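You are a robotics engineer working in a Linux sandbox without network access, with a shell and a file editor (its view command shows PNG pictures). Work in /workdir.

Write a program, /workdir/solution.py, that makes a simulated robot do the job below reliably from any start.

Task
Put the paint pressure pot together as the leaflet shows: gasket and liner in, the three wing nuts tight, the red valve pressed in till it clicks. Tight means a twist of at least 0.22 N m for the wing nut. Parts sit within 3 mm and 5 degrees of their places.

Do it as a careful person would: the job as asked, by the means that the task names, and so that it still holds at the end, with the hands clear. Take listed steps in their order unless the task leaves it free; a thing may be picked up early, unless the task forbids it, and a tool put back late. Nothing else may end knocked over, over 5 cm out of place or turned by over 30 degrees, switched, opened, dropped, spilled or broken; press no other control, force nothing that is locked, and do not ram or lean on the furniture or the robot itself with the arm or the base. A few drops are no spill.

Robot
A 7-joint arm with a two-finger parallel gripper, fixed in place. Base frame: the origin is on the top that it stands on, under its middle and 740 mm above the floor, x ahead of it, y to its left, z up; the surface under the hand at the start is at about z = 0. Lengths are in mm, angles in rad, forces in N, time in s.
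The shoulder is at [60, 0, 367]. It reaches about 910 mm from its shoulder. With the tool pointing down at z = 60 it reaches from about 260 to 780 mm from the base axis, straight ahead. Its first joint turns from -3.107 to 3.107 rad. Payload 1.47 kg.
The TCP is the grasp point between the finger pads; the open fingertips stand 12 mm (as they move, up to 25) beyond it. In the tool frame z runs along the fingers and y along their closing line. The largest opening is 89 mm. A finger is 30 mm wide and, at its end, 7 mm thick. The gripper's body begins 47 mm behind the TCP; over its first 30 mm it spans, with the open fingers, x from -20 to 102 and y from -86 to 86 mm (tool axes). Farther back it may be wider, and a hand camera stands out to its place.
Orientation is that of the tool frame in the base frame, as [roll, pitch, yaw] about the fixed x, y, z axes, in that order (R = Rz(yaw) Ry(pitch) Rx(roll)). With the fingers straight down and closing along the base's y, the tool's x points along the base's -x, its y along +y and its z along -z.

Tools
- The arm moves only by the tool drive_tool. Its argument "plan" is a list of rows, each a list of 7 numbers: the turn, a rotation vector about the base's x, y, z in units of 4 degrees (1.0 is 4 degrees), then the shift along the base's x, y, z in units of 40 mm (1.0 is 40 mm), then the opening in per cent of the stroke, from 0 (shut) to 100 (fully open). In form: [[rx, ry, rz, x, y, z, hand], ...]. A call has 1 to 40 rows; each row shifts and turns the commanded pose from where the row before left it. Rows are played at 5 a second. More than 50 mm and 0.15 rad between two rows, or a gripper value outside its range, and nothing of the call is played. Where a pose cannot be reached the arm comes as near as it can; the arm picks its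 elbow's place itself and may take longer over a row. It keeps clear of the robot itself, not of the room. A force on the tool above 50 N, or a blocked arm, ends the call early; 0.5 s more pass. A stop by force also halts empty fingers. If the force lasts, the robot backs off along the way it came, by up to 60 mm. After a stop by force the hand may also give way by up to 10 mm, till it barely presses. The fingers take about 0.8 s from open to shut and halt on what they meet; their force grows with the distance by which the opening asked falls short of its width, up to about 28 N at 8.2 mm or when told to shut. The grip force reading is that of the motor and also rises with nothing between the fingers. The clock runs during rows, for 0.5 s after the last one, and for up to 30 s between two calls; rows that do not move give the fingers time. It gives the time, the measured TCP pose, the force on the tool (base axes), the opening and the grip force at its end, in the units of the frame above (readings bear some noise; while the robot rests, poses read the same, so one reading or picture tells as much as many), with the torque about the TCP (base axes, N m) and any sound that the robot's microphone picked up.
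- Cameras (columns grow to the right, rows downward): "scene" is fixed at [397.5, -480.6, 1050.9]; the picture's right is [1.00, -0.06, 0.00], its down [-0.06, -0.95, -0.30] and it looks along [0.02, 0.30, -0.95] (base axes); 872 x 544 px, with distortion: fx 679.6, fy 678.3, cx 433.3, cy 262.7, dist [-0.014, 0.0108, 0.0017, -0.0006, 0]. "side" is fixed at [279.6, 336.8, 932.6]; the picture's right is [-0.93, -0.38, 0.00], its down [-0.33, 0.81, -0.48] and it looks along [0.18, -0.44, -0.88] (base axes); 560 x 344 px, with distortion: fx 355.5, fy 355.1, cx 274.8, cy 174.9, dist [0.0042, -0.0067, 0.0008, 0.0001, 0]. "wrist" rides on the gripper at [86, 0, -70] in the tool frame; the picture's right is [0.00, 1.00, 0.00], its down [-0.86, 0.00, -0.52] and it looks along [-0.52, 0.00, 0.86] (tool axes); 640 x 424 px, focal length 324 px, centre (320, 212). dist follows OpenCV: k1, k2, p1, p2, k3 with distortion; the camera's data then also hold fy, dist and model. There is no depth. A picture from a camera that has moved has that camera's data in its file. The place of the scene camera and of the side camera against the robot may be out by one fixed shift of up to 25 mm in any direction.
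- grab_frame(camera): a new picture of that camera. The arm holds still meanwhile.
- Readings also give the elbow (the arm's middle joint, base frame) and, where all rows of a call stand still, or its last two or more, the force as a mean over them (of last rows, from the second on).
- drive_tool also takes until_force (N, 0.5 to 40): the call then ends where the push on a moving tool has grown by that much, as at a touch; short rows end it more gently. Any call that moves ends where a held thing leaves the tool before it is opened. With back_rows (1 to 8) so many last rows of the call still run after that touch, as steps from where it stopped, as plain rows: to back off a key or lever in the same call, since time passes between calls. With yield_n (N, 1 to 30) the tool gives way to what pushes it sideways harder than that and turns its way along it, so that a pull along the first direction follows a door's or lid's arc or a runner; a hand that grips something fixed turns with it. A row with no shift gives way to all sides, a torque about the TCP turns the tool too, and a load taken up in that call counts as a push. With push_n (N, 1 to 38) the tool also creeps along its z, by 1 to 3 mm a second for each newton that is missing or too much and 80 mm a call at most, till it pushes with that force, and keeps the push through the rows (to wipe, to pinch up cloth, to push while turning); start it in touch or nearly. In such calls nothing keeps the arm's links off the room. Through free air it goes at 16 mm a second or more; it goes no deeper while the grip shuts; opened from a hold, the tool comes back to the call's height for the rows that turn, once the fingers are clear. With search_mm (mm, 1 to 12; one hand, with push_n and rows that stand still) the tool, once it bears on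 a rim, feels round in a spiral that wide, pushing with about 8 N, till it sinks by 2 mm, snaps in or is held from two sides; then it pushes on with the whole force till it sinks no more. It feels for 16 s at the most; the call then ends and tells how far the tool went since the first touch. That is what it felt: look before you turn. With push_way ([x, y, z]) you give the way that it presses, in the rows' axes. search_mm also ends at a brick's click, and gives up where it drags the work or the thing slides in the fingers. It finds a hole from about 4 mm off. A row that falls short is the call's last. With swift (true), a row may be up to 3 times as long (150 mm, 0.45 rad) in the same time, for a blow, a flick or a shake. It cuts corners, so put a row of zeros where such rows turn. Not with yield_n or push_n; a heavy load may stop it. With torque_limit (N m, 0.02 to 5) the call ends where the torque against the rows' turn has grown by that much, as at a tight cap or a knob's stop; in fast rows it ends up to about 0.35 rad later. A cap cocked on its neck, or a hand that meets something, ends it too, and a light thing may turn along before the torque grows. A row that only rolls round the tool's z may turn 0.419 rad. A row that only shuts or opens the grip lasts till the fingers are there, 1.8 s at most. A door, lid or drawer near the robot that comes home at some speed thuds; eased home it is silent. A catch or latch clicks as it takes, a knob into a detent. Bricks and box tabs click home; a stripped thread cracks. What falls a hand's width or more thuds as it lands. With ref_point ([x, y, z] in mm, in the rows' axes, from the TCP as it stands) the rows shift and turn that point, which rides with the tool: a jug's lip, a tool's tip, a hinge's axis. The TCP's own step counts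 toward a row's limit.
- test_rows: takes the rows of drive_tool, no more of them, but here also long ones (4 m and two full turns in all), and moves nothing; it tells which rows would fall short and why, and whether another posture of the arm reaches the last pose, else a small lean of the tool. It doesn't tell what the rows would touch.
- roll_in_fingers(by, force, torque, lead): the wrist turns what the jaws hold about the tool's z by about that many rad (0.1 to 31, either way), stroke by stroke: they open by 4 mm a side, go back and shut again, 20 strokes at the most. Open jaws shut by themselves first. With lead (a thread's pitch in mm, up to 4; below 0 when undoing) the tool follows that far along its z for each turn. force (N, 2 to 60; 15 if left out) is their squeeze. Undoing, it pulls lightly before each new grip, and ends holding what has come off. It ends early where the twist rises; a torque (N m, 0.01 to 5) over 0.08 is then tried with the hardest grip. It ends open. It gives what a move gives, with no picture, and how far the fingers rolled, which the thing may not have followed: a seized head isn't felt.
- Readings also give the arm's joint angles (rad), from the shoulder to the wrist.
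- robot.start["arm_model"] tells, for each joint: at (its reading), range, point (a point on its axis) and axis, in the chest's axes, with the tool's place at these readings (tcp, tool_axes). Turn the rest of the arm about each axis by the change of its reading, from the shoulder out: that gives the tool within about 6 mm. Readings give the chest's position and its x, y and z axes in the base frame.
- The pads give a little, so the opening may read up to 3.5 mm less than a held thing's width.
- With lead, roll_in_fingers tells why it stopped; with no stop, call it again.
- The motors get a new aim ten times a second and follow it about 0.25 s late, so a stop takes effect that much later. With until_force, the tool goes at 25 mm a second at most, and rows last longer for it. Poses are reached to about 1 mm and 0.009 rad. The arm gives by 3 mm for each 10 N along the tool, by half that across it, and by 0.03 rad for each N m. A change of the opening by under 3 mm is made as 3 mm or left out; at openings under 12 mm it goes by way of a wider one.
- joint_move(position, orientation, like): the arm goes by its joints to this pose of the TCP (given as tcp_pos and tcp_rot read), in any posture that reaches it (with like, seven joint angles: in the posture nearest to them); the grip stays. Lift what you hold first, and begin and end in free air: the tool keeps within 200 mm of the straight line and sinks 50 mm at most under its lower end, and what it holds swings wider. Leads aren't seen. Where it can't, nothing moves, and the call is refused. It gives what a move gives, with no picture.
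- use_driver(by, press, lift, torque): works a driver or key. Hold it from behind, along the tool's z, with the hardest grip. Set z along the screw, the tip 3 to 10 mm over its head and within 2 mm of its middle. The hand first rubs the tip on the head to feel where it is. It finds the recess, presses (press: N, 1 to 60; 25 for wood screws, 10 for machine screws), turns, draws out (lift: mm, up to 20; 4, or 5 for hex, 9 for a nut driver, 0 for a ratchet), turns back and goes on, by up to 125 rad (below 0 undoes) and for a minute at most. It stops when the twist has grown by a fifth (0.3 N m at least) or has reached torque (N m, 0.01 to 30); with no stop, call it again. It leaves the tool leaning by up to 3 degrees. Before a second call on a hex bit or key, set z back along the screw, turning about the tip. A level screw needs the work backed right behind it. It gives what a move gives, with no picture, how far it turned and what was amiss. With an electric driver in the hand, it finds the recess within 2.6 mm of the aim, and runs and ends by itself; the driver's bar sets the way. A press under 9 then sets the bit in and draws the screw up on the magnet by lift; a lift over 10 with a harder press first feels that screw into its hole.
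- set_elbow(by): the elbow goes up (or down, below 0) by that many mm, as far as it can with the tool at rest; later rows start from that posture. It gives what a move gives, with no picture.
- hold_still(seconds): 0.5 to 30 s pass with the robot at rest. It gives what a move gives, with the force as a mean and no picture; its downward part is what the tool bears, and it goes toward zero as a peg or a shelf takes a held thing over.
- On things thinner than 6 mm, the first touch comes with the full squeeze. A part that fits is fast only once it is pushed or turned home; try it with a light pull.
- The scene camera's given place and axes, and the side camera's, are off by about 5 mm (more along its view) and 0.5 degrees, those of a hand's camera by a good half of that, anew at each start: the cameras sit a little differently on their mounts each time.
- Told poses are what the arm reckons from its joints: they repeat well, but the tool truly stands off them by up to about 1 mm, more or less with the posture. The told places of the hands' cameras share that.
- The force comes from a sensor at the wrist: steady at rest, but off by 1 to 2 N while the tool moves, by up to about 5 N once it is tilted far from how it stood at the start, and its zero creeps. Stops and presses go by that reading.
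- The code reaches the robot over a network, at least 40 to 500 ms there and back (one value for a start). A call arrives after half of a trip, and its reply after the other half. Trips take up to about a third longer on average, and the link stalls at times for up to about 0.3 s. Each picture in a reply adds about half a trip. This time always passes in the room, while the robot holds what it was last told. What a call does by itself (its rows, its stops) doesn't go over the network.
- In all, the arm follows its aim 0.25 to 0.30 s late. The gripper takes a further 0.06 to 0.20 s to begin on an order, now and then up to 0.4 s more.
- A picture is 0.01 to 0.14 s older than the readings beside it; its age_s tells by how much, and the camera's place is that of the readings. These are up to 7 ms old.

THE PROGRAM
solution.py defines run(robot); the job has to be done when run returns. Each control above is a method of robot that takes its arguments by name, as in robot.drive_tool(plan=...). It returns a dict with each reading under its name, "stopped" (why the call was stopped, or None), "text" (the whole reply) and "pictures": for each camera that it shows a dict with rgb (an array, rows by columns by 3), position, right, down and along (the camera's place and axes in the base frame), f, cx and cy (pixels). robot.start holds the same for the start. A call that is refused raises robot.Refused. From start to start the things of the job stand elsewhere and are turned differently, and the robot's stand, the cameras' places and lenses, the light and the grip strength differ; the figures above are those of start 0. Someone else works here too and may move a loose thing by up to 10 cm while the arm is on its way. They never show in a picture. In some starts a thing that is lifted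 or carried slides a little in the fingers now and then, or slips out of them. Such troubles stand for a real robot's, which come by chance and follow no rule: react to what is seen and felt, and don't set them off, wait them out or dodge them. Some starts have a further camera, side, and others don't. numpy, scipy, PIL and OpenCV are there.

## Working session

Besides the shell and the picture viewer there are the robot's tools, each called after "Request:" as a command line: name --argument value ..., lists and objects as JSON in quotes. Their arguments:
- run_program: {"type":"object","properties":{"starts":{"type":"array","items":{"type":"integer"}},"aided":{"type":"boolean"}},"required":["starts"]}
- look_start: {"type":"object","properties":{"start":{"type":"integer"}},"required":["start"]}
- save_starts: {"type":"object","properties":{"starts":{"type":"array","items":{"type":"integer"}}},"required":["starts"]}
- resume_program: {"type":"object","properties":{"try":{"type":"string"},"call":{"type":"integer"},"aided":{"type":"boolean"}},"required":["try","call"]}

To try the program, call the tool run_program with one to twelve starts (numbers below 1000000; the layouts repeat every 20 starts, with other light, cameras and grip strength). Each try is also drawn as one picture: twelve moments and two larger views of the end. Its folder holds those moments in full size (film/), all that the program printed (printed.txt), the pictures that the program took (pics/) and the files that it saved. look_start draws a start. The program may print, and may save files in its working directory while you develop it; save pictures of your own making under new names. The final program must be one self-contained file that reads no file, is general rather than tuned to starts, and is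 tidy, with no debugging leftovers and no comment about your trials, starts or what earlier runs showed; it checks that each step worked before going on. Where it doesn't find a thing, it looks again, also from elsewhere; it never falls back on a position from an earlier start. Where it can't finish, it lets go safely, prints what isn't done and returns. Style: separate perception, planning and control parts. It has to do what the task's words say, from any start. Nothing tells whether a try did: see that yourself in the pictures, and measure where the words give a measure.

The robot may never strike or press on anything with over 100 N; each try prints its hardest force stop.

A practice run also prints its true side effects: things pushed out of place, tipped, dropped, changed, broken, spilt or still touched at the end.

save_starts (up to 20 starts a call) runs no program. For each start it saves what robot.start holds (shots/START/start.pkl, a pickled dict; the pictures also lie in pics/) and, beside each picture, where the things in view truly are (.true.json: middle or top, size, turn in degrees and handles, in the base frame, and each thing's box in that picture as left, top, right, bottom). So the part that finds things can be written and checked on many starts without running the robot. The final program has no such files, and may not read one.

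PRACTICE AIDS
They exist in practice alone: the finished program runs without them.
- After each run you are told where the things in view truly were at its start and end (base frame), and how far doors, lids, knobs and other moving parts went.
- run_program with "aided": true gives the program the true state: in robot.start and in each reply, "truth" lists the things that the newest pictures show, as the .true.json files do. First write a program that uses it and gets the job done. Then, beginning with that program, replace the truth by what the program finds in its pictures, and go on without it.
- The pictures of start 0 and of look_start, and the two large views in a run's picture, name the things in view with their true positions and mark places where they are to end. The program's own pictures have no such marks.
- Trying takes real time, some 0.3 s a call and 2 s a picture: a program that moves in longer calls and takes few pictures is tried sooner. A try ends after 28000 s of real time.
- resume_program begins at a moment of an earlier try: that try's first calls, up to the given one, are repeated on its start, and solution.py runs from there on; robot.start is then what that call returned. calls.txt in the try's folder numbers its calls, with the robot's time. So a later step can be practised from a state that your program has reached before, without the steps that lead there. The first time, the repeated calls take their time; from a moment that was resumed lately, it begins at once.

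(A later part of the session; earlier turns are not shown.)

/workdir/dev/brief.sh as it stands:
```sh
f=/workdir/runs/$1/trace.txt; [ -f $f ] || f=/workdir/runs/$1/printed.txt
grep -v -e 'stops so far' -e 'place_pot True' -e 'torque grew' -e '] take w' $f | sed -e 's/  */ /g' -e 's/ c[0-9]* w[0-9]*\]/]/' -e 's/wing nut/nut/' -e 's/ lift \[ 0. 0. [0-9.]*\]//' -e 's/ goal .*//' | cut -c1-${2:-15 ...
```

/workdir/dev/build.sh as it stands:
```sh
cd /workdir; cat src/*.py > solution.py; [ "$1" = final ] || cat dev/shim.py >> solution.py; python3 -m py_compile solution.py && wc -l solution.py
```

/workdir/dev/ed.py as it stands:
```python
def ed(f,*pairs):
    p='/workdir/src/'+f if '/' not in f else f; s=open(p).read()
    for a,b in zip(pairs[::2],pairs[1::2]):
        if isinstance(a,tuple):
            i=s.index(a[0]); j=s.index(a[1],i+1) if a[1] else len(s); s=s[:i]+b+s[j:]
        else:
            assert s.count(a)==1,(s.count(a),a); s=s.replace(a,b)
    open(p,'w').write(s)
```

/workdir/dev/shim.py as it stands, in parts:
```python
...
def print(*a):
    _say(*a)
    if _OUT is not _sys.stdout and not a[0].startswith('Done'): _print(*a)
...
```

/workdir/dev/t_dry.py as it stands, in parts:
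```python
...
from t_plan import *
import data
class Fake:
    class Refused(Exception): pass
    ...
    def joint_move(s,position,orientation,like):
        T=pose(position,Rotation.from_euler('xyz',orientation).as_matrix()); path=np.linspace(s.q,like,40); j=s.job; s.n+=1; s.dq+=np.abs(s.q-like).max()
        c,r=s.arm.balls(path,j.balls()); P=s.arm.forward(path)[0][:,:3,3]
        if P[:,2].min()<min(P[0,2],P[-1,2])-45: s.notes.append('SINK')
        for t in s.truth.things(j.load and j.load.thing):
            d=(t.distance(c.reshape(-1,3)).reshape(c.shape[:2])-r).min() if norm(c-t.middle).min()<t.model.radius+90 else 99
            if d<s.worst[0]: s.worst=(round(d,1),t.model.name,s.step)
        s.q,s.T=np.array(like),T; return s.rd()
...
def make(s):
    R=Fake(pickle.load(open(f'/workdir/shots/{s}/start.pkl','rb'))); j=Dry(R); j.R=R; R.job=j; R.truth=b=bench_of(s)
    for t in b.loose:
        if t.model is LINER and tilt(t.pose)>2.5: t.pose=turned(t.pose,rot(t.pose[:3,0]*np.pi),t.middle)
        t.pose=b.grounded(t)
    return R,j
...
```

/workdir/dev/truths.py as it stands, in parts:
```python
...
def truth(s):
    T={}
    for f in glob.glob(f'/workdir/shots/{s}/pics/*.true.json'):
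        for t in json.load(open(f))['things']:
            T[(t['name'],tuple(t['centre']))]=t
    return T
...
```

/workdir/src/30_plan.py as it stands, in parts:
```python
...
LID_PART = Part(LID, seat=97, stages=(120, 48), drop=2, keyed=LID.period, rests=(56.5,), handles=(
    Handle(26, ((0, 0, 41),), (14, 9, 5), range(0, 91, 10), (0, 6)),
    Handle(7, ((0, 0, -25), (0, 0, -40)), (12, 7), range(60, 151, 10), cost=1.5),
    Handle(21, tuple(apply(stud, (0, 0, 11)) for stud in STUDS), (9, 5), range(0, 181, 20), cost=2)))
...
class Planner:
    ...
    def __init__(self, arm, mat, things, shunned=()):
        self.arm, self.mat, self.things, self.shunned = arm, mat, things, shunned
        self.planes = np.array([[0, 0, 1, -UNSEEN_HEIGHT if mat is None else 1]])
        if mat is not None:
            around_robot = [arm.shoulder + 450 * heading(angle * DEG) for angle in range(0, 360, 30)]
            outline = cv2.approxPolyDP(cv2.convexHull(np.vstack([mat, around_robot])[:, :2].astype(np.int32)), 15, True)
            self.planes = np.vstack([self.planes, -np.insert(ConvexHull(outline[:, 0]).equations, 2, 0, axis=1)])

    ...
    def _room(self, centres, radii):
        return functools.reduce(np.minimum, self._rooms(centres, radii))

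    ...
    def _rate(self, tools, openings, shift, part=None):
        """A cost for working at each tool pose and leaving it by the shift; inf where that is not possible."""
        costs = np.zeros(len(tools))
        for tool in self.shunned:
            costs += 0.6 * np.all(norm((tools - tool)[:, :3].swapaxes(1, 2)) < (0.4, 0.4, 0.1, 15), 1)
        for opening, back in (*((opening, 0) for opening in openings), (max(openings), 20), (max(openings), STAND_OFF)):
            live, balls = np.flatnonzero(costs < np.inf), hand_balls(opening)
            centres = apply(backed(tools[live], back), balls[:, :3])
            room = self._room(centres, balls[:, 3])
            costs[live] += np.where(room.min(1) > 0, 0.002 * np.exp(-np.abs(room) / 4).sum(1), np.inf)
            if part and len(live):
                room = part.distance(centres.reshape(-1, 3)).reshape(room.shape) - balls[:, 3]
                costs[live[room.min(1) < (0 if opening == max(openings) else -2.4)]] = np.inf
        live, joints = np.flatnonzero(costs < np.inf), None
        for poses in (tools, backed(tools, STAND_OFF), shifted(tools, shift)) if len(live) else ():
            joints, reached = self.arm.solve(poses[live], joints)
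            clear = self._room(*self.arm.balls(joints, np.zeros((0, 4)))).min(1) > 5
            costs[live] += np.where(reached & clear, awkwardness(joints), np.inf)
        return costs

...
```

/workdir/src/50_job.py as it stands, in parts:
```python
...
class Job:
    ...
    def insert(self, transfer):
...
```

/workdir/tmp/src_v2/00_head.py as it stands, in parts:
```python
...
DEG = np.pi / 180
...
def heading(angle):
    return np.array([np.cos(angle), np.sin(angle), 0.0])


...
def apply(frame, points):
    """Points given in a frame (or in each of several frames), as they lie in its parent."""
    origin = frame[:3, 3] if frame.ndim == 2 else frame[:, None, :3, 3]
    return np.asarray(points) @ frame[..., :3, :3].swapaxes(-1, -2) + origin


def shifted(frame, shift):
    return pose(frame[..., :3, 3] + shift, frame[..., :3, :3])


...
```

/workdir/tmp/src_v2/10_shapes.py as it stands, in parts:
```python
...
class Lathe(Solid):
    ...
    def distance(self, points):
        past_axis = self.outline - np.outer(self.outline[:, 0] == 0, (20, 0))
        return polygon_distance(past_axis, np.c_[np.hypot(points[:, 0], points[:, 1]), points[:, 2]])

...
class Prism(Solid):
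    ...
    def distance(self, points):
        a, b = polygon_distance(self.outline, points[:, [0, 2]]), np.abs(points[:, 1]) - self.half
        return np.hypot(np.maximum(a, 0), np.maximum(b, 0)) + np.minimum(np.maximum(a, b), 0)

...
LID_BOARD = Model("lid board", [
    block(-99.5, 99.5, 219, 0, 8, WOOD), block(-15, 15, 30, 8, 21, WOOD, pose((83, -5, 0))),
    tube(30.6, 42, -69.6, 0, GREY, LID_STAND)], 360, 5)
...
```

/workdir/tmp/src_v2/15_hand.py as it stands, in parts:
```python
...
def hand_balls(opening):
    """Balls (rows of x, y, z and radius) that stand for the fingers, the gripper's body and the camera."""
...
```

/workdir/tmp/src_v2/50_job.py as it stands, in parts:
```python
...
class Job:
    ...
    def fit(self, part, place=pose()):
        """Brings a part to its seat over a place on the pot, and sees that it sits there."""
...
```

View /workdir/tmp/a.jpg

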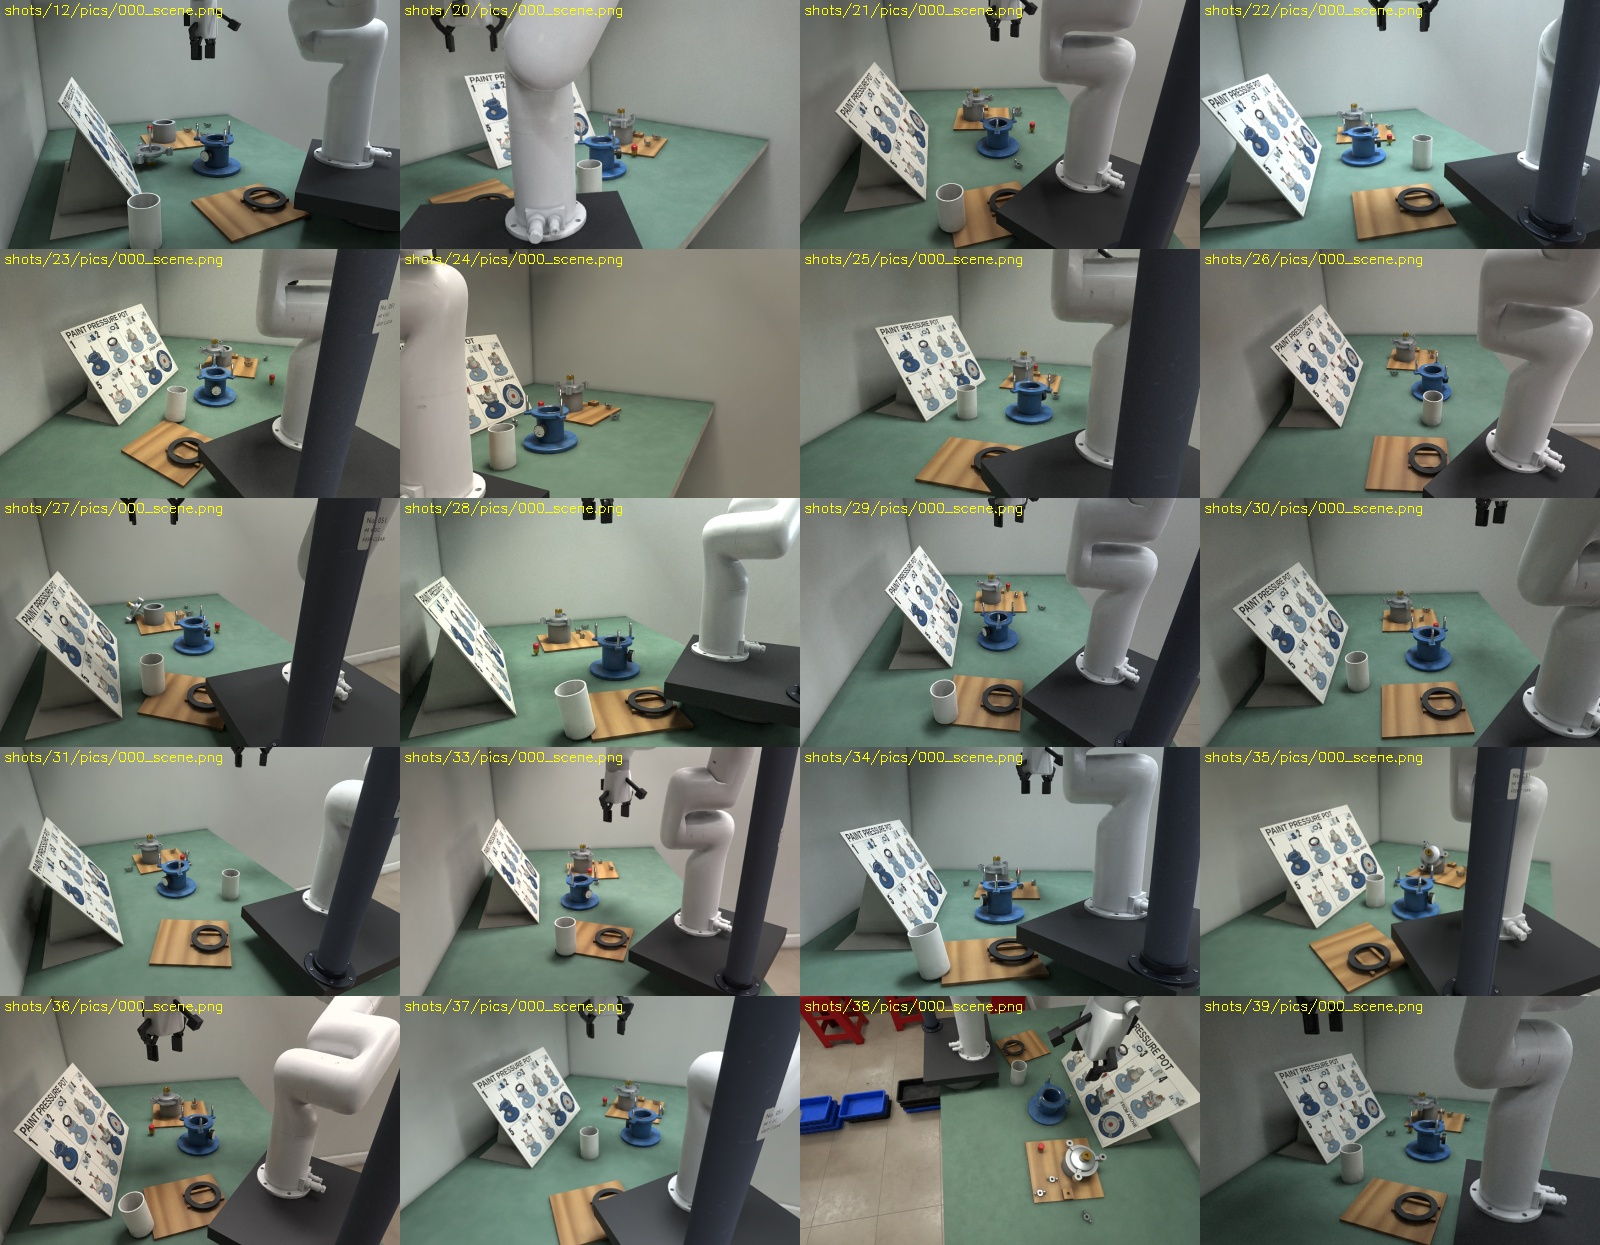

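```bash
cd /workdir; cat > /tmp/e.py <<'EOF'
exec(open('/workdir/dev/ed.py').read())
ed('30_plan.py',
'''            around_robot = [arm.shoulder + 450 * heading(angle * DEG) for angle in range(0, 360, 30)]
            outline = cv2.approxPolyDP(cv2.convexHull(np.vstack([mat, around_robot])[:, :2].astype(np.int32)), 15, True)
''','''            swept = [arm.shoulder + (610 if angle <= 90 else 450) * heading(angle * DEG) for angle in range(-90, 270, 30)]
            outline = cv2.approxPolyDP(cv2.convexHull(np.vstack([mat, swept])[:, :2].astype(np.int32)), 15, True)
''')
ed('/workdir/dev/t_dry.py',"s.worst=(round(d,1),","s.worst=(round(float(d),1),","import data\n","import data,warnings\nwarnings.simplefilter('ignore')\n")
EOF
python3 /tmp/e.py; cd dev; (python3 t_dry.py 38 39 22 & python3 t_dry.py 27 31 12; wait) | grep dry; cd ..; sh dev/build.sh
```

```text
  dry [9, 4, 4, 4, 9, 8, 6] 125 100 rad (7.0, 'pot', 'nuts') [] 23s
  dry [9, 4, 4, 4, 9, 8, 6] 129 122 rad (7.0, 'pot', 'nuts') ['lid:w26 c2.4 42/70', 'SINK', 'SINK'] 26s
  dry [9, 4, 4, 4, 9, 8, 6] 127 97 rad (7.0, 'pot', 'nuts') [] 25s
  dry [9, 4, 4, 4, 9, 8, 6] 124 107 rad (7.0, 'pot', 'nuts') [] 24s
  dry [9, 4, 4, 4, 9, 8, 6] 119 101 rad (7.0, 'pot', 'nuts') [] 23s
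  dry [9, 4, 4, 4, 9, 8, 6] 143 128 rad (-2.9, 'lid board', 'lid') ['lid:w7 c4.2 60/68'] 29s
1839 solution.py
```

```bash
cd /workdir; cat > /tmp/e.py <<'EOF'
exec(open('/workdir/dev/ed.py').read())
ed('30_plan.py',
'''        live, joints = np.flatnonzero(costs < np.inf), None
''','''        for share in (0.15, 0.4, 1):
            live, balls = np.flatnonzero(costs < np.inf), hand_balls(min(openings))
            room = self._room(apply(shifted(tools[live], share * shift), balls[:, :3]), balls[:, 3])
            costs[live[room.min(1) < 0]] = np.inf
        live, joints = np.flatnonzero(costs < np.inf), None
''')
EOF
python3 /tmp/e.py; cd dev; (python3 t_dry.py 36 20 & python3 t_dry.py 12 35; wait) | grep dry; cd ..; sh dev/build.sh
```

```text
  dry [9, 4, 4, 4, 9, 8, 6] 133 123 rad (7.0, 'pot', 'liner') ['wing nut:w37 c5.7 10/90', 'SINK'] 28s
  dry [9, 4, 4, 4, 9, 8, 6] 143 128 rad (-2.9, 'lid board', 'lid') ['lid:w7 c4.2 60/68'] 31s
  dry [9, 4, 4, 4, 9, 8, 6] 121 108 rad (7.0, 'pot', 'nuts') [] 26s
  dry [9, 4, 4, 4, 9, 8, 6] 124 108 rad (7.0, 'pot', 'nuts') ['wing nut:w4 c2.8 30/30'] 31s
1843 solution.py
```

```bash
cd /workdir/dev; cat > /tmp/d.py <<'EOF'
import sys; sys.path.insert(0,'/workdir/dev')
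from t_dry import *
R,j=make(12); R.step='lid'; j.bench=R.truth
f=R.joint_move
def jm(**k):
    p=R.T[:3,3].copy(); q=R.q.copy(); R.worst=(99,); r=f(**k); print(p,R.T[:3,3],bool(j.load),R.worst)
    c,rr=R.arm.balls(np.linspace(q,R.q,8),j.balls()); t=[t for t in R.truth.fixtures if t.model is LID_BOARD][0]; d=(t.distance(c.reshape(-1,3)).reshape(c.shape[:2])-rr); print('     ',d.min(1).round(),d.argmin(1),len(rr))
    return r
R.joint_move=jm
j.fit(LID_PART)
EOF
python3 /tmp/d.py
```

```text
[453.16 -94.92 327.78] [518.03 -61.68 411.07] False (99,)
      [259. 289. 314. 331. 342. 346. 344. 334.] [  9   9 114 114 114 114 119 124] 469
[518.03 -61.68 411.07] [590.85  -7.21 192.46] False (75.9, 'lid', 'lid')
      [334. 317. 295. 267. 235. 203. 173. 147.] [124 124 124 339 339 339 124 349] 469
[590.85  -7.21 192.46] [590.85  47.34 185.28] False (19.2, 'leaflet', 'lid')
      [147. 144. 143. 141. 142. 144. 148. 153.] [349 349 349 349 349 349 244 244] 469
[590.85  47.34 185.28] [541.72  18.13 184.9 ] False (19.2, 'leaflet', 'lid')
      [153. 153. 155. 159. 164. 163. 157. 154.] [244 244 244 234 234   9   9   9] 469
[541.72  18.13 184.9 ] [524.01 -44.58 168.74] False (22.0, 'pot', 'lid')
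      [154. 162. 143. 130. 124. 135. 135. 115.] [  9 234 244 244 349 349 124 114] 469
[524.01 -44.58 168.74] [559.63 -40.54 103.8 ] False (15.8, 'pot', 'lid')
      [122. 116. 102.  88.  78.  71.  55.  38.] [114 114 467 467 467 467 467 467] 469
[579.4   -6.91 123.36] [579.4   -6.91 253.36] True (22.6, 'pot', 'lid')
      [ 59.  61.  66.  75.  88. 101. 116. 132.] [467 467 467 467 467 467 467 467] 1096
[579.4   -6.91 253.36] [579.4   -6.91 383.36] True (99,)
      [132. 147. 164. 180. 198. 215. 232. 248.] [467 467 467 467 467 467 895 900] 1096
[579.4   -6.91 383.36] [ 436.02 -111.63  259.83] True (60.3, 'pot', 'lid')
      [248. 230. 215. 196. 175. 162. 156. 149.] [ 900  895  895 1091 1091 1079 1079 1079] 1096
[ 436.02 -111.63  259.83] [ 377.12 -340.5   332.98] True (58.1, 'pot', 'lid')
      [149. 144. 149. 164. 191. 216. 239. 255.] [1079 1079 1079 1072 1072  205  205  462] 1096
[ 377.12 -340.5   332.98] [ 377.12 -340.5   204.48] True (99,)
      [255. 237. 220. 203. 186. 169. 153. 137.] [462 462 462 462 462 462 462 462] 1096
[ 377.12 -340.5   204.48] [ 377.12 -340.5    75.98] True (48.0, 'lid board', 'lid')
      [137. 122. 108.  94.  81.  70.  62.  48.] [462 462 462 462 462 462 462   4] 1096
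[ 411.38 -316.47   37.53] [ 411.38 -316.47  128.26] False (-2.9, 'lid board', 'lid')
      [-3.  9. 21. 33. 46. 57. 64. 73.] [  4   4   4   4   4 462 462 462] 469
[ 411.38 -316.47  128.26] [ 356.44 -370.95  170.85] False (15.8, 'lid', 'lid')
      [ 73.  78.  88. 105. 116. 130. 155. 182.] [462 462 462 462 205 205   9   9] 469
[ 356.44 -370.95  170.85] [ 404.17 -351.7   163.67] False (51.8, 'lid', 'lid')
      [182. 168. 158. 150. 145. 140. 135. 133.] [  9   9   9   9   9 114 114 114] 469
[ 404.17 -351.7   163.67] [ 361.2  -314.    163.29] False (52.2, 'lid', 'lid')
      [133. 140. 141. 140. 141. 142. 145. 143.] [114 114 467 467 467 468 468 349] 469
[ 361.2  -314.    163.29] [ 282.53 -360.    168.52] False (43.2, 'lid', 'lid')
      [143. 154. 171. 173. 183. 202. 231. 219.] [349 468 467 114   9   9 234 244] 469
[ 282.53 -360.    168.52] [ 282.53 -360.    147.01] False (71.6, 'lid', 'lid')
      [219. 218. 217. 216. 215. 214. 213. 212.] [244 244 244 244 244 244 244 244] 469
[ 282.53 -360.    147.01] [ 327.25 -416.72  112.82] False (23.3, 'lid', 'lid')
      [216. 210. 207. 207. 210. 215. 217. 222.] [244 244 244 244 244 234   9   9] 469
[ 337.29 -399.33  114.55] [ 337.29 -399.33  224.55] True (99,)
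      [129. 135. 142. 150. 152. 155. 159. 165.] [769 769 769 769 769 769 769 769] 1096
[ 337.29 -399.33  224.55] [ 390.06 -226.26  260.86] True (62.9, 'pot', 'lid')
      [165. 152. 142. 138. 137. 140. 144. 145.] [ 769  769  769  769  769  769 1088 1072] 1096
[ 390.06 -226.26  260.86] [388.23 -48.96 267.57] True (22.5, 'pot', 'lid')
      [145. 149. 155. 163. 173. 184. 196. 208.] [1072 1072 1072 1072 1072 1072  817  750] 1096
[372.89 -32.5  183.54] [397.76 -62.97 224.44] False (36.3, 'lid', 'lid')
      [229. 216. 207. 203. 201. 202. 205. 210.] [114 114 114 114 114 114 114 114] 469
[397.76 -62.97 224.44] [401.32 -11.52 218.09] False (65.8, 'lid', 'lid')
      [210. 220. 222. 218. 216. 215. 216. 217.] [114 114 349 349 349 349 349 349] 469
```

Request:
run_program --starts '[55,56,43,48]' --aided true

```text
start 55: the program ran to its end; ended at 1185 s after 715 calls; force stops 0; side effects: none; picture: runs/021_start55/film.png
truly, at the start (base frame, mm): blue pressure pot middle [340.0, 65.0, 68.0], turned -46.0 degrees; black gasket middle [152.0, 262.0, 20.0], turned -74.0 degrees; white liner cup middle [423.0, 166.0, 46.0], turned 118.0 degrees; pot lid middle [589.0, -111.0, 65.0], turned 29.0 degrees; red relief valve middle [441.0, -9.0, 20.0], turned 28.0 degrees; wing nut middle [532.0, 55.0, 12.0], turned -50.0 degrees; wing nut middle [512.0, -199.0, 20.0], turned 47.0 degrees; wing nut middle [551.0, -252.0, 20.0], turned 12.0 degrees; paint pot leaflet middle [553.0, 282.0, 133.0], turned -44.0 degrees
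truly, at the end (base frame, mm): blue pressure pot middle [339.0, 65.0, 68.0], turned -46.0 degrees; black gasket middle [339.0, 65.0, 94.0], turned -151.0 degrees; white liner cup middle [340.0, 65.0, 64.0], turned 89.0 degrees; pot lid middle [329.0, 67.0, 89.0], turned 74.0 degrees; red relief valve middle [339.0, 65.0, 156.0], turned 26.0 degrees; wing nut middle [381.0, 106.0, 130.0], turned -45.0 degrees; wing nut middle [283.0, 81.0, 130.0], turned -75.0 degrees; wing nut middle [353.0, 9.0, 130.0], turned -5.0 degrees; paint pot leaflet middle [553.0, 282.0, 133.0], turned -44.0 degrees; lid board middle [572.0, -154.0, 39.0], turned -53.0 degrees
Trying again: the wing nut slipped out of the fingers.
Trying again: the fingers missed the wing nut.
Trying again: the valve does not go in.
Trying again: the valve slipped out of the fingers.

start 56: the program ran to its end; ended at 1120 s after 574 calls; force stops 0; side effects: none; picture: runs/021_start56/film.png
truly, at the start (base frame, mm): blue pressure pot middle [390.0, -129.0, 68.0], turned -79.0 degrees; black gasket middle [236.0, 79.0, 20.0], turned -38.0 degrees; white liner cup middle [311.0, 242.0, 49.0], turned 135.0 degrees; pot lid middle [600.0, -208.0, 70.0], turned -26.0 degrees; red relief valve middle [561.0, -83.0, 20.0], turned 135.0 degrees; wing nut middle [681.0, -327.0, 8.0], turned -135.0 degrees; wing nut middle [543.0, -326.0, 20.0], turned -104.0 degrees; wing nut middle [572.0, -367.0, 20.0], turned 110.0 degrees; paint pot leaflet middle [599.0, 158.0, 133.0], turned -50.0 degrees; gasket board middle [264.0, 115.0, 9.0], turned -38.0 degrees
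truly, at the end (base frame, mm): blue pressure pot middle [389.0, -129.0, 68.0], turned -79.0 degrees; black gasket middle [388.0, -129.0, 94.0], turned -16.0 degrees; white liner cup middle [389.0, -129.0, 64.0], turned 67.0 degrees; pot lid middle [398.0, -127.0, 89.0], turned -79.0 degrees; red relief valve middle [388.0, -129.0, 156.0], turned 135.0 degrees; wing nut middle [446.0, -118.0, 130.0], turned -6.0 degrees; wing nut middle [351.0, -85.0, 130.0], turned -55.0 degrees; wing nut middle [370.0, -184.0, 130.0], turned 158.0 degrees; paint pot leaflet middle [599.0, 158.0, 133.0], turned -50.0 degrees; lid board middle [571.0, -263.0, 39.0], turned -49.0 degrees

start 43: the program ran to its end; ended at 983 s after 495 calls; force stops 0; side effects: none; picture: runs/021_start43/film.png
truly, at the start (base frame, mm): blue pressure pot middle [441.0, -26.0, 68.0], turned -119.0 degrees; black gasket middle [224.0, 196.0, 20.0], turned -66.0 degrees; white liner cup middle [389.0, 144.0, 49.0], turned 98.0 degrees; pot lid middle [646.0, -145.0, 68.0], turned -26.0 degrees; red relief valve middle [411.0, -255.0, 20.0], turned -163.0 degrees; wing nut middle [603.0, -400.0, 12.0], turned -70.0 degrees; wing nut middle [576.0, -279.0, 20.0], turned 55.0 degrees; wing nut middle [625.0, -314.0, 20.0], turned -163.0 degrees; lid board middle [629.0, -226.0, 39.0], turned -45.0 degrees
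truly, at the end (base frame, mm): blue pressure pot middle [439.0, -26.0, 68.0], turned -121.0 degrees; black gasket middle [439.0, -26.0, 94.0], turned -174.0 degrees; white liner cup middle [440.0, -26.0, 64.0], turned 108.0 degrees; pot lid middle [439.0, -17.0, 89.0], turned -1.0 degrees; red relief valve middle [439.0, -27.0, 156.0], turned -133.0 degrees; wing nut middle [489.0, -56.0, 130.0], turned -35.0 degrees; wing nut middle [388.0, -55.0, 130.0], turned -63.0 degrees; wing nut middle [439.0, 32.0, 130.0], turned 161.0 degrees; paint pot leaflet middle [641.0, 206.0, 133.0], turned -50.0 degrees; lid board middle [629.0, -226.0, 39.0], turned -45.0 degrees; gasket board middle [265.0, 214.0, 9.0], turned -66.0 degrees

start 48: the program ran to its end; ended at 966 s after 550 calls; force stops 0; side effects: none; picture: runs/021_start48/film.png
truly, at the start (base frame, mm): blue pressure pot middle [332.0, -11.0, 68.0], turned -88.0 degrees; black gasket middle [181.0, 148.0, 20.0], turned -51.0 degrees; white liner cup middle [282.0, 293.0, 50.0], turned -2.0 degrees; pot lid middle [628.0, -157.0, 70.0], turned -45.0 degrees; red relief valve middle [613.0, -15.0, 20.0], turned -128.0 degrees; wing nut middle [627.0, -374.0, 12.0], turned 51.0 degrees; wing nut middle [559.0, -226.0, 20.0], turned -27.0 degrees; wing nut middle [608.0, -280.0, 20.0], turned -22.0 degrees
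truly, at the end (base frame, mm): blue pressure pot middle [331.0, -9.0, 68.0], turned -88.0 degrees; black gasket middle [331.0, -11.0, 94.0], turned -155.0 degrees; white liner cup middle [332.0, -9.0, 64.0], turned -58.0 degrees; pot lid middle [340.0, -9.0, 89.0], turned -88.0 degrees; red relief valve middle [330.0, -10.0, 156.0], turned -150.0 degrees; wing nut middle [389.0, -7.0, 130.0], turned -18.0 degrees; wing nut middle [304.0, -61.0, 130.0], turned 25.0 degrees; wing nut middle [300.0, 40.0, 130.0], turned -80.0 degrees; paint pot leaflet middle [639.0, 230.0, 133.0], turned -42.0 degrees; lid board middle [594.0, -191.0, 39.0], turned -45.0 degrees
```

```bash
cd /workdir; sh dev/brief.sh 021_start55 150
```

```text
[29 45s] survey cam [ 2.3 -0.6 -2.7] [ 0.2 0.1 -0.1]
 leaflet [555.6 286.3 0. ] T0.0 Y-44 s0.82 
 lid board [ 571.7 -153.8 -0. ] T0.0 Y-53 s0.95 
 gasket board [195.9 275.1 -0. ] T0.0 Y-74 s0.80 
 pot [340.3 65.2 -0. ] T0.0 Y74 s0.82 
 gasket [152.8 262.5 17.2] T0.3 Y2 s0.85 
 liner [423.1 166.6 0.3] T0.1 Y-4 s0.91 
 lid [ 586. -112.2 77.2] T56.9 Y29 s0.70 
 valve [441.4 -8.2 0.1] T0.8 Y1 s0.72 
 nut [ 511.3 -199.1 7.9] T2.5 Y47 s0.78 
 nut [ 550.9 -251.8 8.6] T0.9 Y12 s0.74 
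 nut [533. 54.9 -0.5] T1.9 Y131 s0.72 
[29 45s] Done: finding the parts.
[35 68s] place 2v gasket [152.9 262.2 17.2] T0.0 Y3 s0.82 | err [ 0.9 0.2 -0.2] T0 Y-74.0
[35 68s] to_seat w18 cost 0.30 lean 10/10 tipz -4.7
[47 85s] see_in_hand d [ 0.7 0.2 -1.3] r [-0.3 -2.4 -0. ] w16.8 gasket [340.4 65.6 152.8] T2.3 Y-76 s0.73 | err [0.5 0.6 0.4] T2 Y-152.0
[52 92s] see_in_hand d [0.1 0. 0.4] r [ 0. -0. 0.] w16.8 gasket [340.8 65.3 114.2] T0.2 Y-76 s0.62 | err [0.8 0.3 0.8] T0 Y-152.0
[53 94s] move False left [ 0.3 0. 14.7] F [-0.7, 0.2, 1.0]
[60 102s] place 2v gasket [340.5 65.1 92.3] T0.0 Y-76 s0.79 | err [ 0.5 0.1 -0.1] T0 Y-152.0
[60 102s] Done: the gasket.
[64 108s] place 2v liner [423.8 166.6 0.4] T0.0 Y-3 s0.91 | err [0.8 0.6 0.1] T0 Y118.0
[64 108s] to_seat w58 cost 0.03 lean 0/0 tipz 73.0
[75 123s] see_in_hand d [-0.4 -0.4 1. ] r [ 0.2 -0.3 0.4] w57.1 liner [339.6 66.1 152.7] T0.5 Y-32 s0.87 | err [ 0.9 -0.2 0.4] T0 Y90.0
[80 129s] see_in_hand d [-0.3 -0.2 -0.9] r [ 0.1 -0. -0.8] w57.1 liner [340. 64.9 108.8] T0.3 Y-31 s0.84 | err [0.8 0. 0.5] T1 Y90.0
[84 139s] move False left [ 0.2 0.3 10.1] F [-0.3, -0.1, 0.8]
[91 147s] place 2v liner [341. 65.4 18.1] T0.0 Y-32 s0.93 | err [ 1. 0.4 -0.2] T0 Y89.0
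[91 147s] Done: the liner.
[95 154s] place 2v lid [ 586.5 -112.1 77.1] T56.8 Y29 s0.73 | err [ 1.1 -0.1 -0.1] T57 Y29.0
[99 165s] place 4v lid [ 586.4 -112.1 77. ] T56.8 Y29 s0.73 | err [ 1. 0. -0.2] T57 Y29.0
[99 165s] to_seat w26 cost 0.56 lean 27/30 tipz 28.9
[111 184s] see_in_hand d [ 0.7 -0.5 0.5] r [-0.3 -0.8 0.1] w26.1 lid [341.2 65.7 216.4] T0.5 Y74 s0.70 | err [0.6 0.4 0.5] T0 Y74.0
[116 192s] see_in_hand d [ 0. 0.1 -0.7] r [ 0.3 0.2 -0. ] w26.1 lid [340.7 65.2 145.7] T0.5 Y74 s0.70 | err [ 1.1 0. -0.4] T1 Y74.0
[118 197s] move False left [-0.9 0.2 3.4] F [0.9, 0.6, -2.8]
[125 206s] place 2v lid [339.9 65.4 96.7] T0.0 Y74 s0.76 | err [ 0.2 0.2 -0.3] T0 Y74.0
[125 206s] Done: the lid.
[130 212s] place 2v nut [ 512.3 -198.6 8. ] T0.0 Y47 s0.81 | err [ 0.3 0.4 -0.4] T0 Y47.0
[130 212s] to_seat w18 cost 0.35 lean 0/0 tipz 2.5
[139 228s] ! joint_move ['heard: thud', 'stopped: the held thing left the tool; the commanded pose is now the measured one']
[139 228s] Trying again: the nut slipped out of the fingers.
[146 236s] place 2v nut [ 408.9 -129.3 9.3] T91.5 Y35 s0.73 | err [0.4 0.3 1. ] T90 Y35.0
[155 255s] place 4v nut [ 409.1 -128.9 9. ] T90.1 Y35 s0.78 | err [0.5 0.6 1. ] T90 Y35.0
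[155 255s] to_seat w37 cost 5.82 lean 1/90 tipz 15.5
[163 272s] Trying again: the fingers missed the nut.
[170 280s] place 2v nut [ 414.7 -134.9 1.7] T10.8 Y158 s0.78 | err [1. 0.4 0.1] T11 Y-22.0
[174 288s] place 4v nut [ 414.6 -134.9 1.7] T11.1 Y158 s0.73 | err [0.9 0.5 0.1] T11 Y-22.0
[174 288s] to_seat w18 cost 0.29 lean 3/10 tipz 2.6
[185 305s] place_pot False 1v pot [340.4 65.3 -0. ] T0.0 Y74 s0.82 | err [ 0.4 0.3 -0. ] T0 Y-46.0
[193 316s] see_in_hand d [ 0.5 -0.2 -0.6] r [-0.1 -0.3 0.7] w18.2 nut [284.9 81. 144.6] T0.3 Y179 s0.80 | err [1. 0. 0.2] T0 Y-1.0
[197 322s] move False left [ 0.6 -0.1 3.4] F [1.1, 0.3, 0.2]
[204 330s] place 2v nut [284.5 81. 126.1] T0.0 Y179 s0.78 | err [ 0.5 0. -0.3] T0 Y-1.0
[225 411s] place 2v nut [284.3 81.2 119.3] T0.0 Y-172 s0.75 | err [ 0.3 0.2 -0.1] T0 Y-173.0
[231 419s] place 2v nut [ 551.7 -251.5 8. ] T0.0 Y12 s0.78 | err [ 0.7 0.5 -0.4] T0 Y12.0
[231 419s] to_seat w18 cost 0.18 lean 0/0 tipz 2.5
[242 434s] see_in_hand d [ 0.9 0.2 -0.2] r [-0.2 0.4 0.2] w17.2 nut [354.8 9.5 145.1] T0.4 Y29 s0.68 | err [ 0.8 0.5 -0.3] T0 Y30.0
[246 440s] move False left [ 0.2 0.2 10.3] F [0.0, -0.8, -0.4]
[248 443s] move False left [ 0.1 -0.2 2.9] F [-0.1, -0.6, 0.3]
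[255 450s] place 2v nut [354.4 9. 126.2] T0.0 Y35 s0.77 | err [ 0.4 -0. -0.2] T0 Y35.0
[276 530s] place 2v nut [354.2 8.7 119.5] T0.0 Y173 s0.66 | err [ 0.2 -0.3 0.1] T0 Y174.0
[281 540s] place 2v nut [533. 54.7 0.2] T0.0 Y130 s0.76 | err [ 1. -0.3 -0.2] T0 Y-50.0
[281 540s] to_seat w18 cost 0.15 lean 0/0 tipz 2.5
[292 556s] see_in_hand d [ 1.2 -0. -0.2] r [-0.1 0.2 1. ] w17.2 nut [382.1 106.4 145.1] T0.2 Y-167 s0.78 | err [1.1 0.4 0.7] T0 Y13.0
[296 562s] move False left [-0. 0.3 3.3] F [0.0, -0.4, 0.6]
[303 570s] place 2v nut [381.6 105.6 126.4] T0.0 Y-172 s0.77 | err [ 0.6 0.6 -0. ] T0 Y8.0
[324 649s] place 2v nut [381.5 105.8 119.1] T0.0 Y119 s0.69 | err [ 0.5 -0.2 -0.3] T0 Y119.0
[328 656s] place 2v nut [284.3 81. 119.8] T0.0 Y-173 s0.71 | err [0.3 0. 0.4] T0 Y-173.0
[349 701s] tighten (0.35:0.01) (-0.57:0.00) (0.18:0.01) (0.22:0.02) 1.67:0.05 -1.11:0.02 1.53:0.25 -1.24:0.02 -1.11!-0.10 -1.09:0.25 -1.06:0.36 -1.03:
[354 707s] place 2v nut [354.2 9.1 119.3] T0.0 Y173 s0.71 | err [ 1.2 0.1 -0.1] T0 Y174.0
[380 748s] tighten (0.16:0.02) 1.78:0.13 -1.22:0.01 -0.26!-0.18 -0.24:0.26 -0.20:0.25 -0.17:0.26 -0.13:0.28 -0.10:0.31 -0.07:0.33 -0.03:0.27 -0.00:0.3
[385 754s] place 2v nut [381.4 105.8 119.1] T0.0 Y119 s0.72 | err [ 0.4 -0.2 -0.3] T0 Y119.0
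[407 788s] tighten (-1.75:0.02) 0.92!-0.14 0.94:0.25 0.98:0.26 1.01:0.29 1.04:0.25 1.07:0.26 1.11:0.29 1.14:0.28 1.18:0.27 1.22:0.38 1.25:0.34 1.29:0.
[412 794s] place 2v nut [283.9 81. 118.6] T0.0 Y106 s0.79 | err [0.9 0. 0.2] T0 Y-74.0
[421 810s] tighten (-1.49:0.02) -1.13!-0.05 -1.12:0.42 -1.10:0.69
[426 816s] place 2v nut [354.2 9.2 119.1] T0.0 Y11 s0.72 | err [1.2 0.2 0.7] T0 Y12.0
[438 836s] tighten (-0.18:0.03) 0.24!-0.02 0.27:0.33 0.30:0.32 0.34:0.30 0.37:0.37 0.40:0.40
[443 842s] place 2v nut [381.4 105.6 118.5] T0.0 Y139 s0.70 | err [ 0.4 -0.4 0.1] T0 Y-41.0
[452 861s] tighten (1.02:0.03) 1.42!-0.03 1.44:0.46 1.47:0.49
[457 868s] place 2v nut [283.9 81.2 118.3] T0.0 Y105 s0.78 | err [ 0.9 0.2 -0.1] T0 Y-75.0
[465 883s] tighten (-1.47:0.03) -1.11!-0.08 -1.10:0.58
[470 889s] place 2v nut [354. 9.2 119. ] T0.0 Y179 s0.74 | err [1. 0.2 0.6] T0 Y0.0
[483 908s] tighten (0.04:0.02) 0.43!-0.18 0.44:0.36 0.47:0.33 0.51:0.45
[488 914s] place 2v nut [381.5 105.8 118.1] T0.0 Y137 s0.74 | err [ 0.5 -0.2 -0.3] T0 Y-43.0
[497 931s] tighten (1.06:0.02) 1.46!-0.04 1.47:0.44 1.50:0.55
[497 931s] Done: the nuts.
[505 940s] place 2v valve [441.7 -8.3 0.4] T0.0 Y8 s0.75 | err [0.7 0.7 0.4] T0 Y28.0
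[505 940s] to_seat w20 cost 0.07 lean 0/0 tipz 21.0
[518 958s] see_in_hand d [ 0.2 0.2 -0.1] r [ 0.3 0.9 -0.3] w19.5 valve [339.6 65.8 156.7] T0.9 Y29 s0.79 | err [0.4 0.6 0.7] T0 Y48.0
[522 964s] move False left [-0. -0.4 11. ] F [-0.1, -0.2, -0.3]
[526 968s] move False left [-0.9 -0.1 10.2] F [-0.6, -0.6, -0.2]
[529 971s] move False left [ 0.2 -0.5 11.9] F [0.7, -1.0, 0.5]
[533 975s] move False left [-0. -0.3 11. ] F [-0.1, -0.4, -0.2]
[535 977s] move False left [-0.2 -0.5 11.7] F [-0.3, -0.8, 0.0]
[539 981s] move False left [1.1 0.4 6.7] F [2.5, -2.3, -1.0]
[543 985s] move False left [1.8 0.6 9.1] F [-0.7, -0.2, -0.2]
[547 989s] move False left [ 0. -0.2 13.1] F [-0.8, -0.4, 0.9]
[551 993s] move False left [ 1.6 0.3 11.4] F [0.3, 1.9, 0.9]
[555 997s] move False left [-0.1 0.2 13. ] F [-0.6, -0.8, 0.9]
[559 1000s] move False left [-0.4 0.2 12.7] F [-0.5, -0.1, 0.9]
[563 1004s] move False left [ 0.2 -0.3 12.8] F [-0.6, -0.7, 0.4]
[567 1008s] move False left [ 0.2 0.3 12.7] F [-0.5, -0.4, 0.7]
[571 1012s] move False left [ 0.8 -0.4 11.3] F [0.2, -0.8, 0.1]
[575 1016s] move False left [ 0.2 0.6 13. ] F [-0.2, -0.9, 0.8]
[579 1018s] see_in_hand d [-0.8 0.1 0.5] r [ 0.1 -3.5 0.1] w19.5 valve [337.7 65.4 156.3] T3.4 Y29 s0.60 | err [ 1.8 0.8 -0.8] T13 Y48.0
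[583 1024s] move False left [ 0.5 0.1 11.6] F [-0.2, -0.3, 0.5]
[586 1027s] move False left [ 0.7 -0.1 9.9] F [1.7, 0.1, -0.2]
[590 1030s] move False left [ 0.8 -0.1 12.1] F [0.0, -0.5, 0.4]
[594 1034s] move False left [ 0.1 0.3 11.7] F [-0.2, -0.1, 0.6]
[598 1038s] move False left [ 0.5 0. 11.2] F [0.4, -0.3, 0.5]
[602 1042s] move False left [ 0.9 0.3 12.1] F [0.4, -1.1, 0.8]
[606 1046s] move False left [ 0.5 -0.1 10.1] F [-0.1, 0.4, 0.0]
[610 1050s] move False left [-0.1 0.1 13.8] F [-0.5, -0.6, 0.9]
[614 1054s] move False left [-0.3 0.8 12.7] F [-0.2, 0.1, 0.3]
[617 1057s] move False left [-0.3 -0.1 13.7] F [-0.4, -1.1, 0.9]
[621 1061s] move False left [-0.3 -0. 13.4] F [-0.8, -0.1, 1.0]
[623 1063s] move False left [-0.3 -0. 13.4] F [-0.3, -0.9, 0.8]
[627 1067s] move False left [ 1.1 -0. 13.2] F [-0.8, -0.5, 1.2]
[631 1072s] move False left [ 0.6 0.3 12.2] F [0.0, -0.7, 0.0]
[634 1074s] move False left [ 0.1 0.2 13.3] F [-0.1, -0.6, 0.5]
[635 1075s] Trying again: the valve does not go in.
[639 1081s] see_in_hand d [-0.6 -0.1 0.1] r [-0.3 -7.4 -1.5] w19.5 valve [ 367.5 -348.3 45.6] T7.3 Y-29 s0.56 | err [ 0.5 -0.8 0.4] T11 Y-12.0
[641 1086s] move False left [-0.9 0.5 10.7] F [-0.6, -0.5, 1.3]
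[650 1096s] place 2v valve [ 369.1 -348.5 0.1] T0.0 Y-32 s0.82 | err [0.1 0.5 0.1] T0 Y-14.0
[650 1096s] to_seat w20 cost 0.01 lean 0/0 tipz 21.0
[657 1109s] ! drive_tool ['stopped in row 4: the held thing left the tool; the commanded pose is now the measured one']
[657 1109s] move False left [0.1 0.4 0.3] F [-0.5, -0.3, 0.0]
[657 1109s] Trying again: the valve slipped out of the fingers.
[664 1117s] place 2v valve [ 369.3 -348.5 0. ] T0.0 Y-51 s0.82 | err [0.3 0.5 0. ] T0 Y-9.0
[664 1117s] to_seat w20 cost 0.01 lean 0/0 tipz 21.0
[675 1134s] see_in_hand d [-0.4 0. 0.3] r [-0.1 0.6 0.6] w20.1 valve [340. 64.7 156.5] T0.8 Y-17 s0.71 | err [-0.3 -0.3 -0.5] T1 Y26.0
[679 1140s] move False left [ 0.4 0.1 10.9] F [-1.1, -0.8, 0.3]
[683 1144s] move False left [-0.5 0.6 11.5] F [-1.1, -0.7, 0.4]
[687 1148s] move False left [ 0.3 -0.5 9.9] F [-0.4, -0.7, -0.1]
[691 1152s] move False left [-0.5 0.3 7.7] F [-0.5, -0.4, 0.0]
[695 1155s] move False left [-0.3 -0.2 11. ] F [-1.5, -3.5, 1.8]
[698 1159s] move False left [1. 0.2 3. ] F [-0.3, -0.4, 1.2]
[705 1167s] place 2v valve [338.9 64.7 137.3] T0.0 Y-6 s0.82 | err [ 0.9 -0.3 0.3] T0 Y26.0
[711 1178s] ! drive_tool ['heard: snap']
[711 1178s] move False left [ 0.6 -0. 20.7] F [-0.9, -0.4, 1.6]
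[712 1179s] Done: the valve.
[715 1185s] end
```

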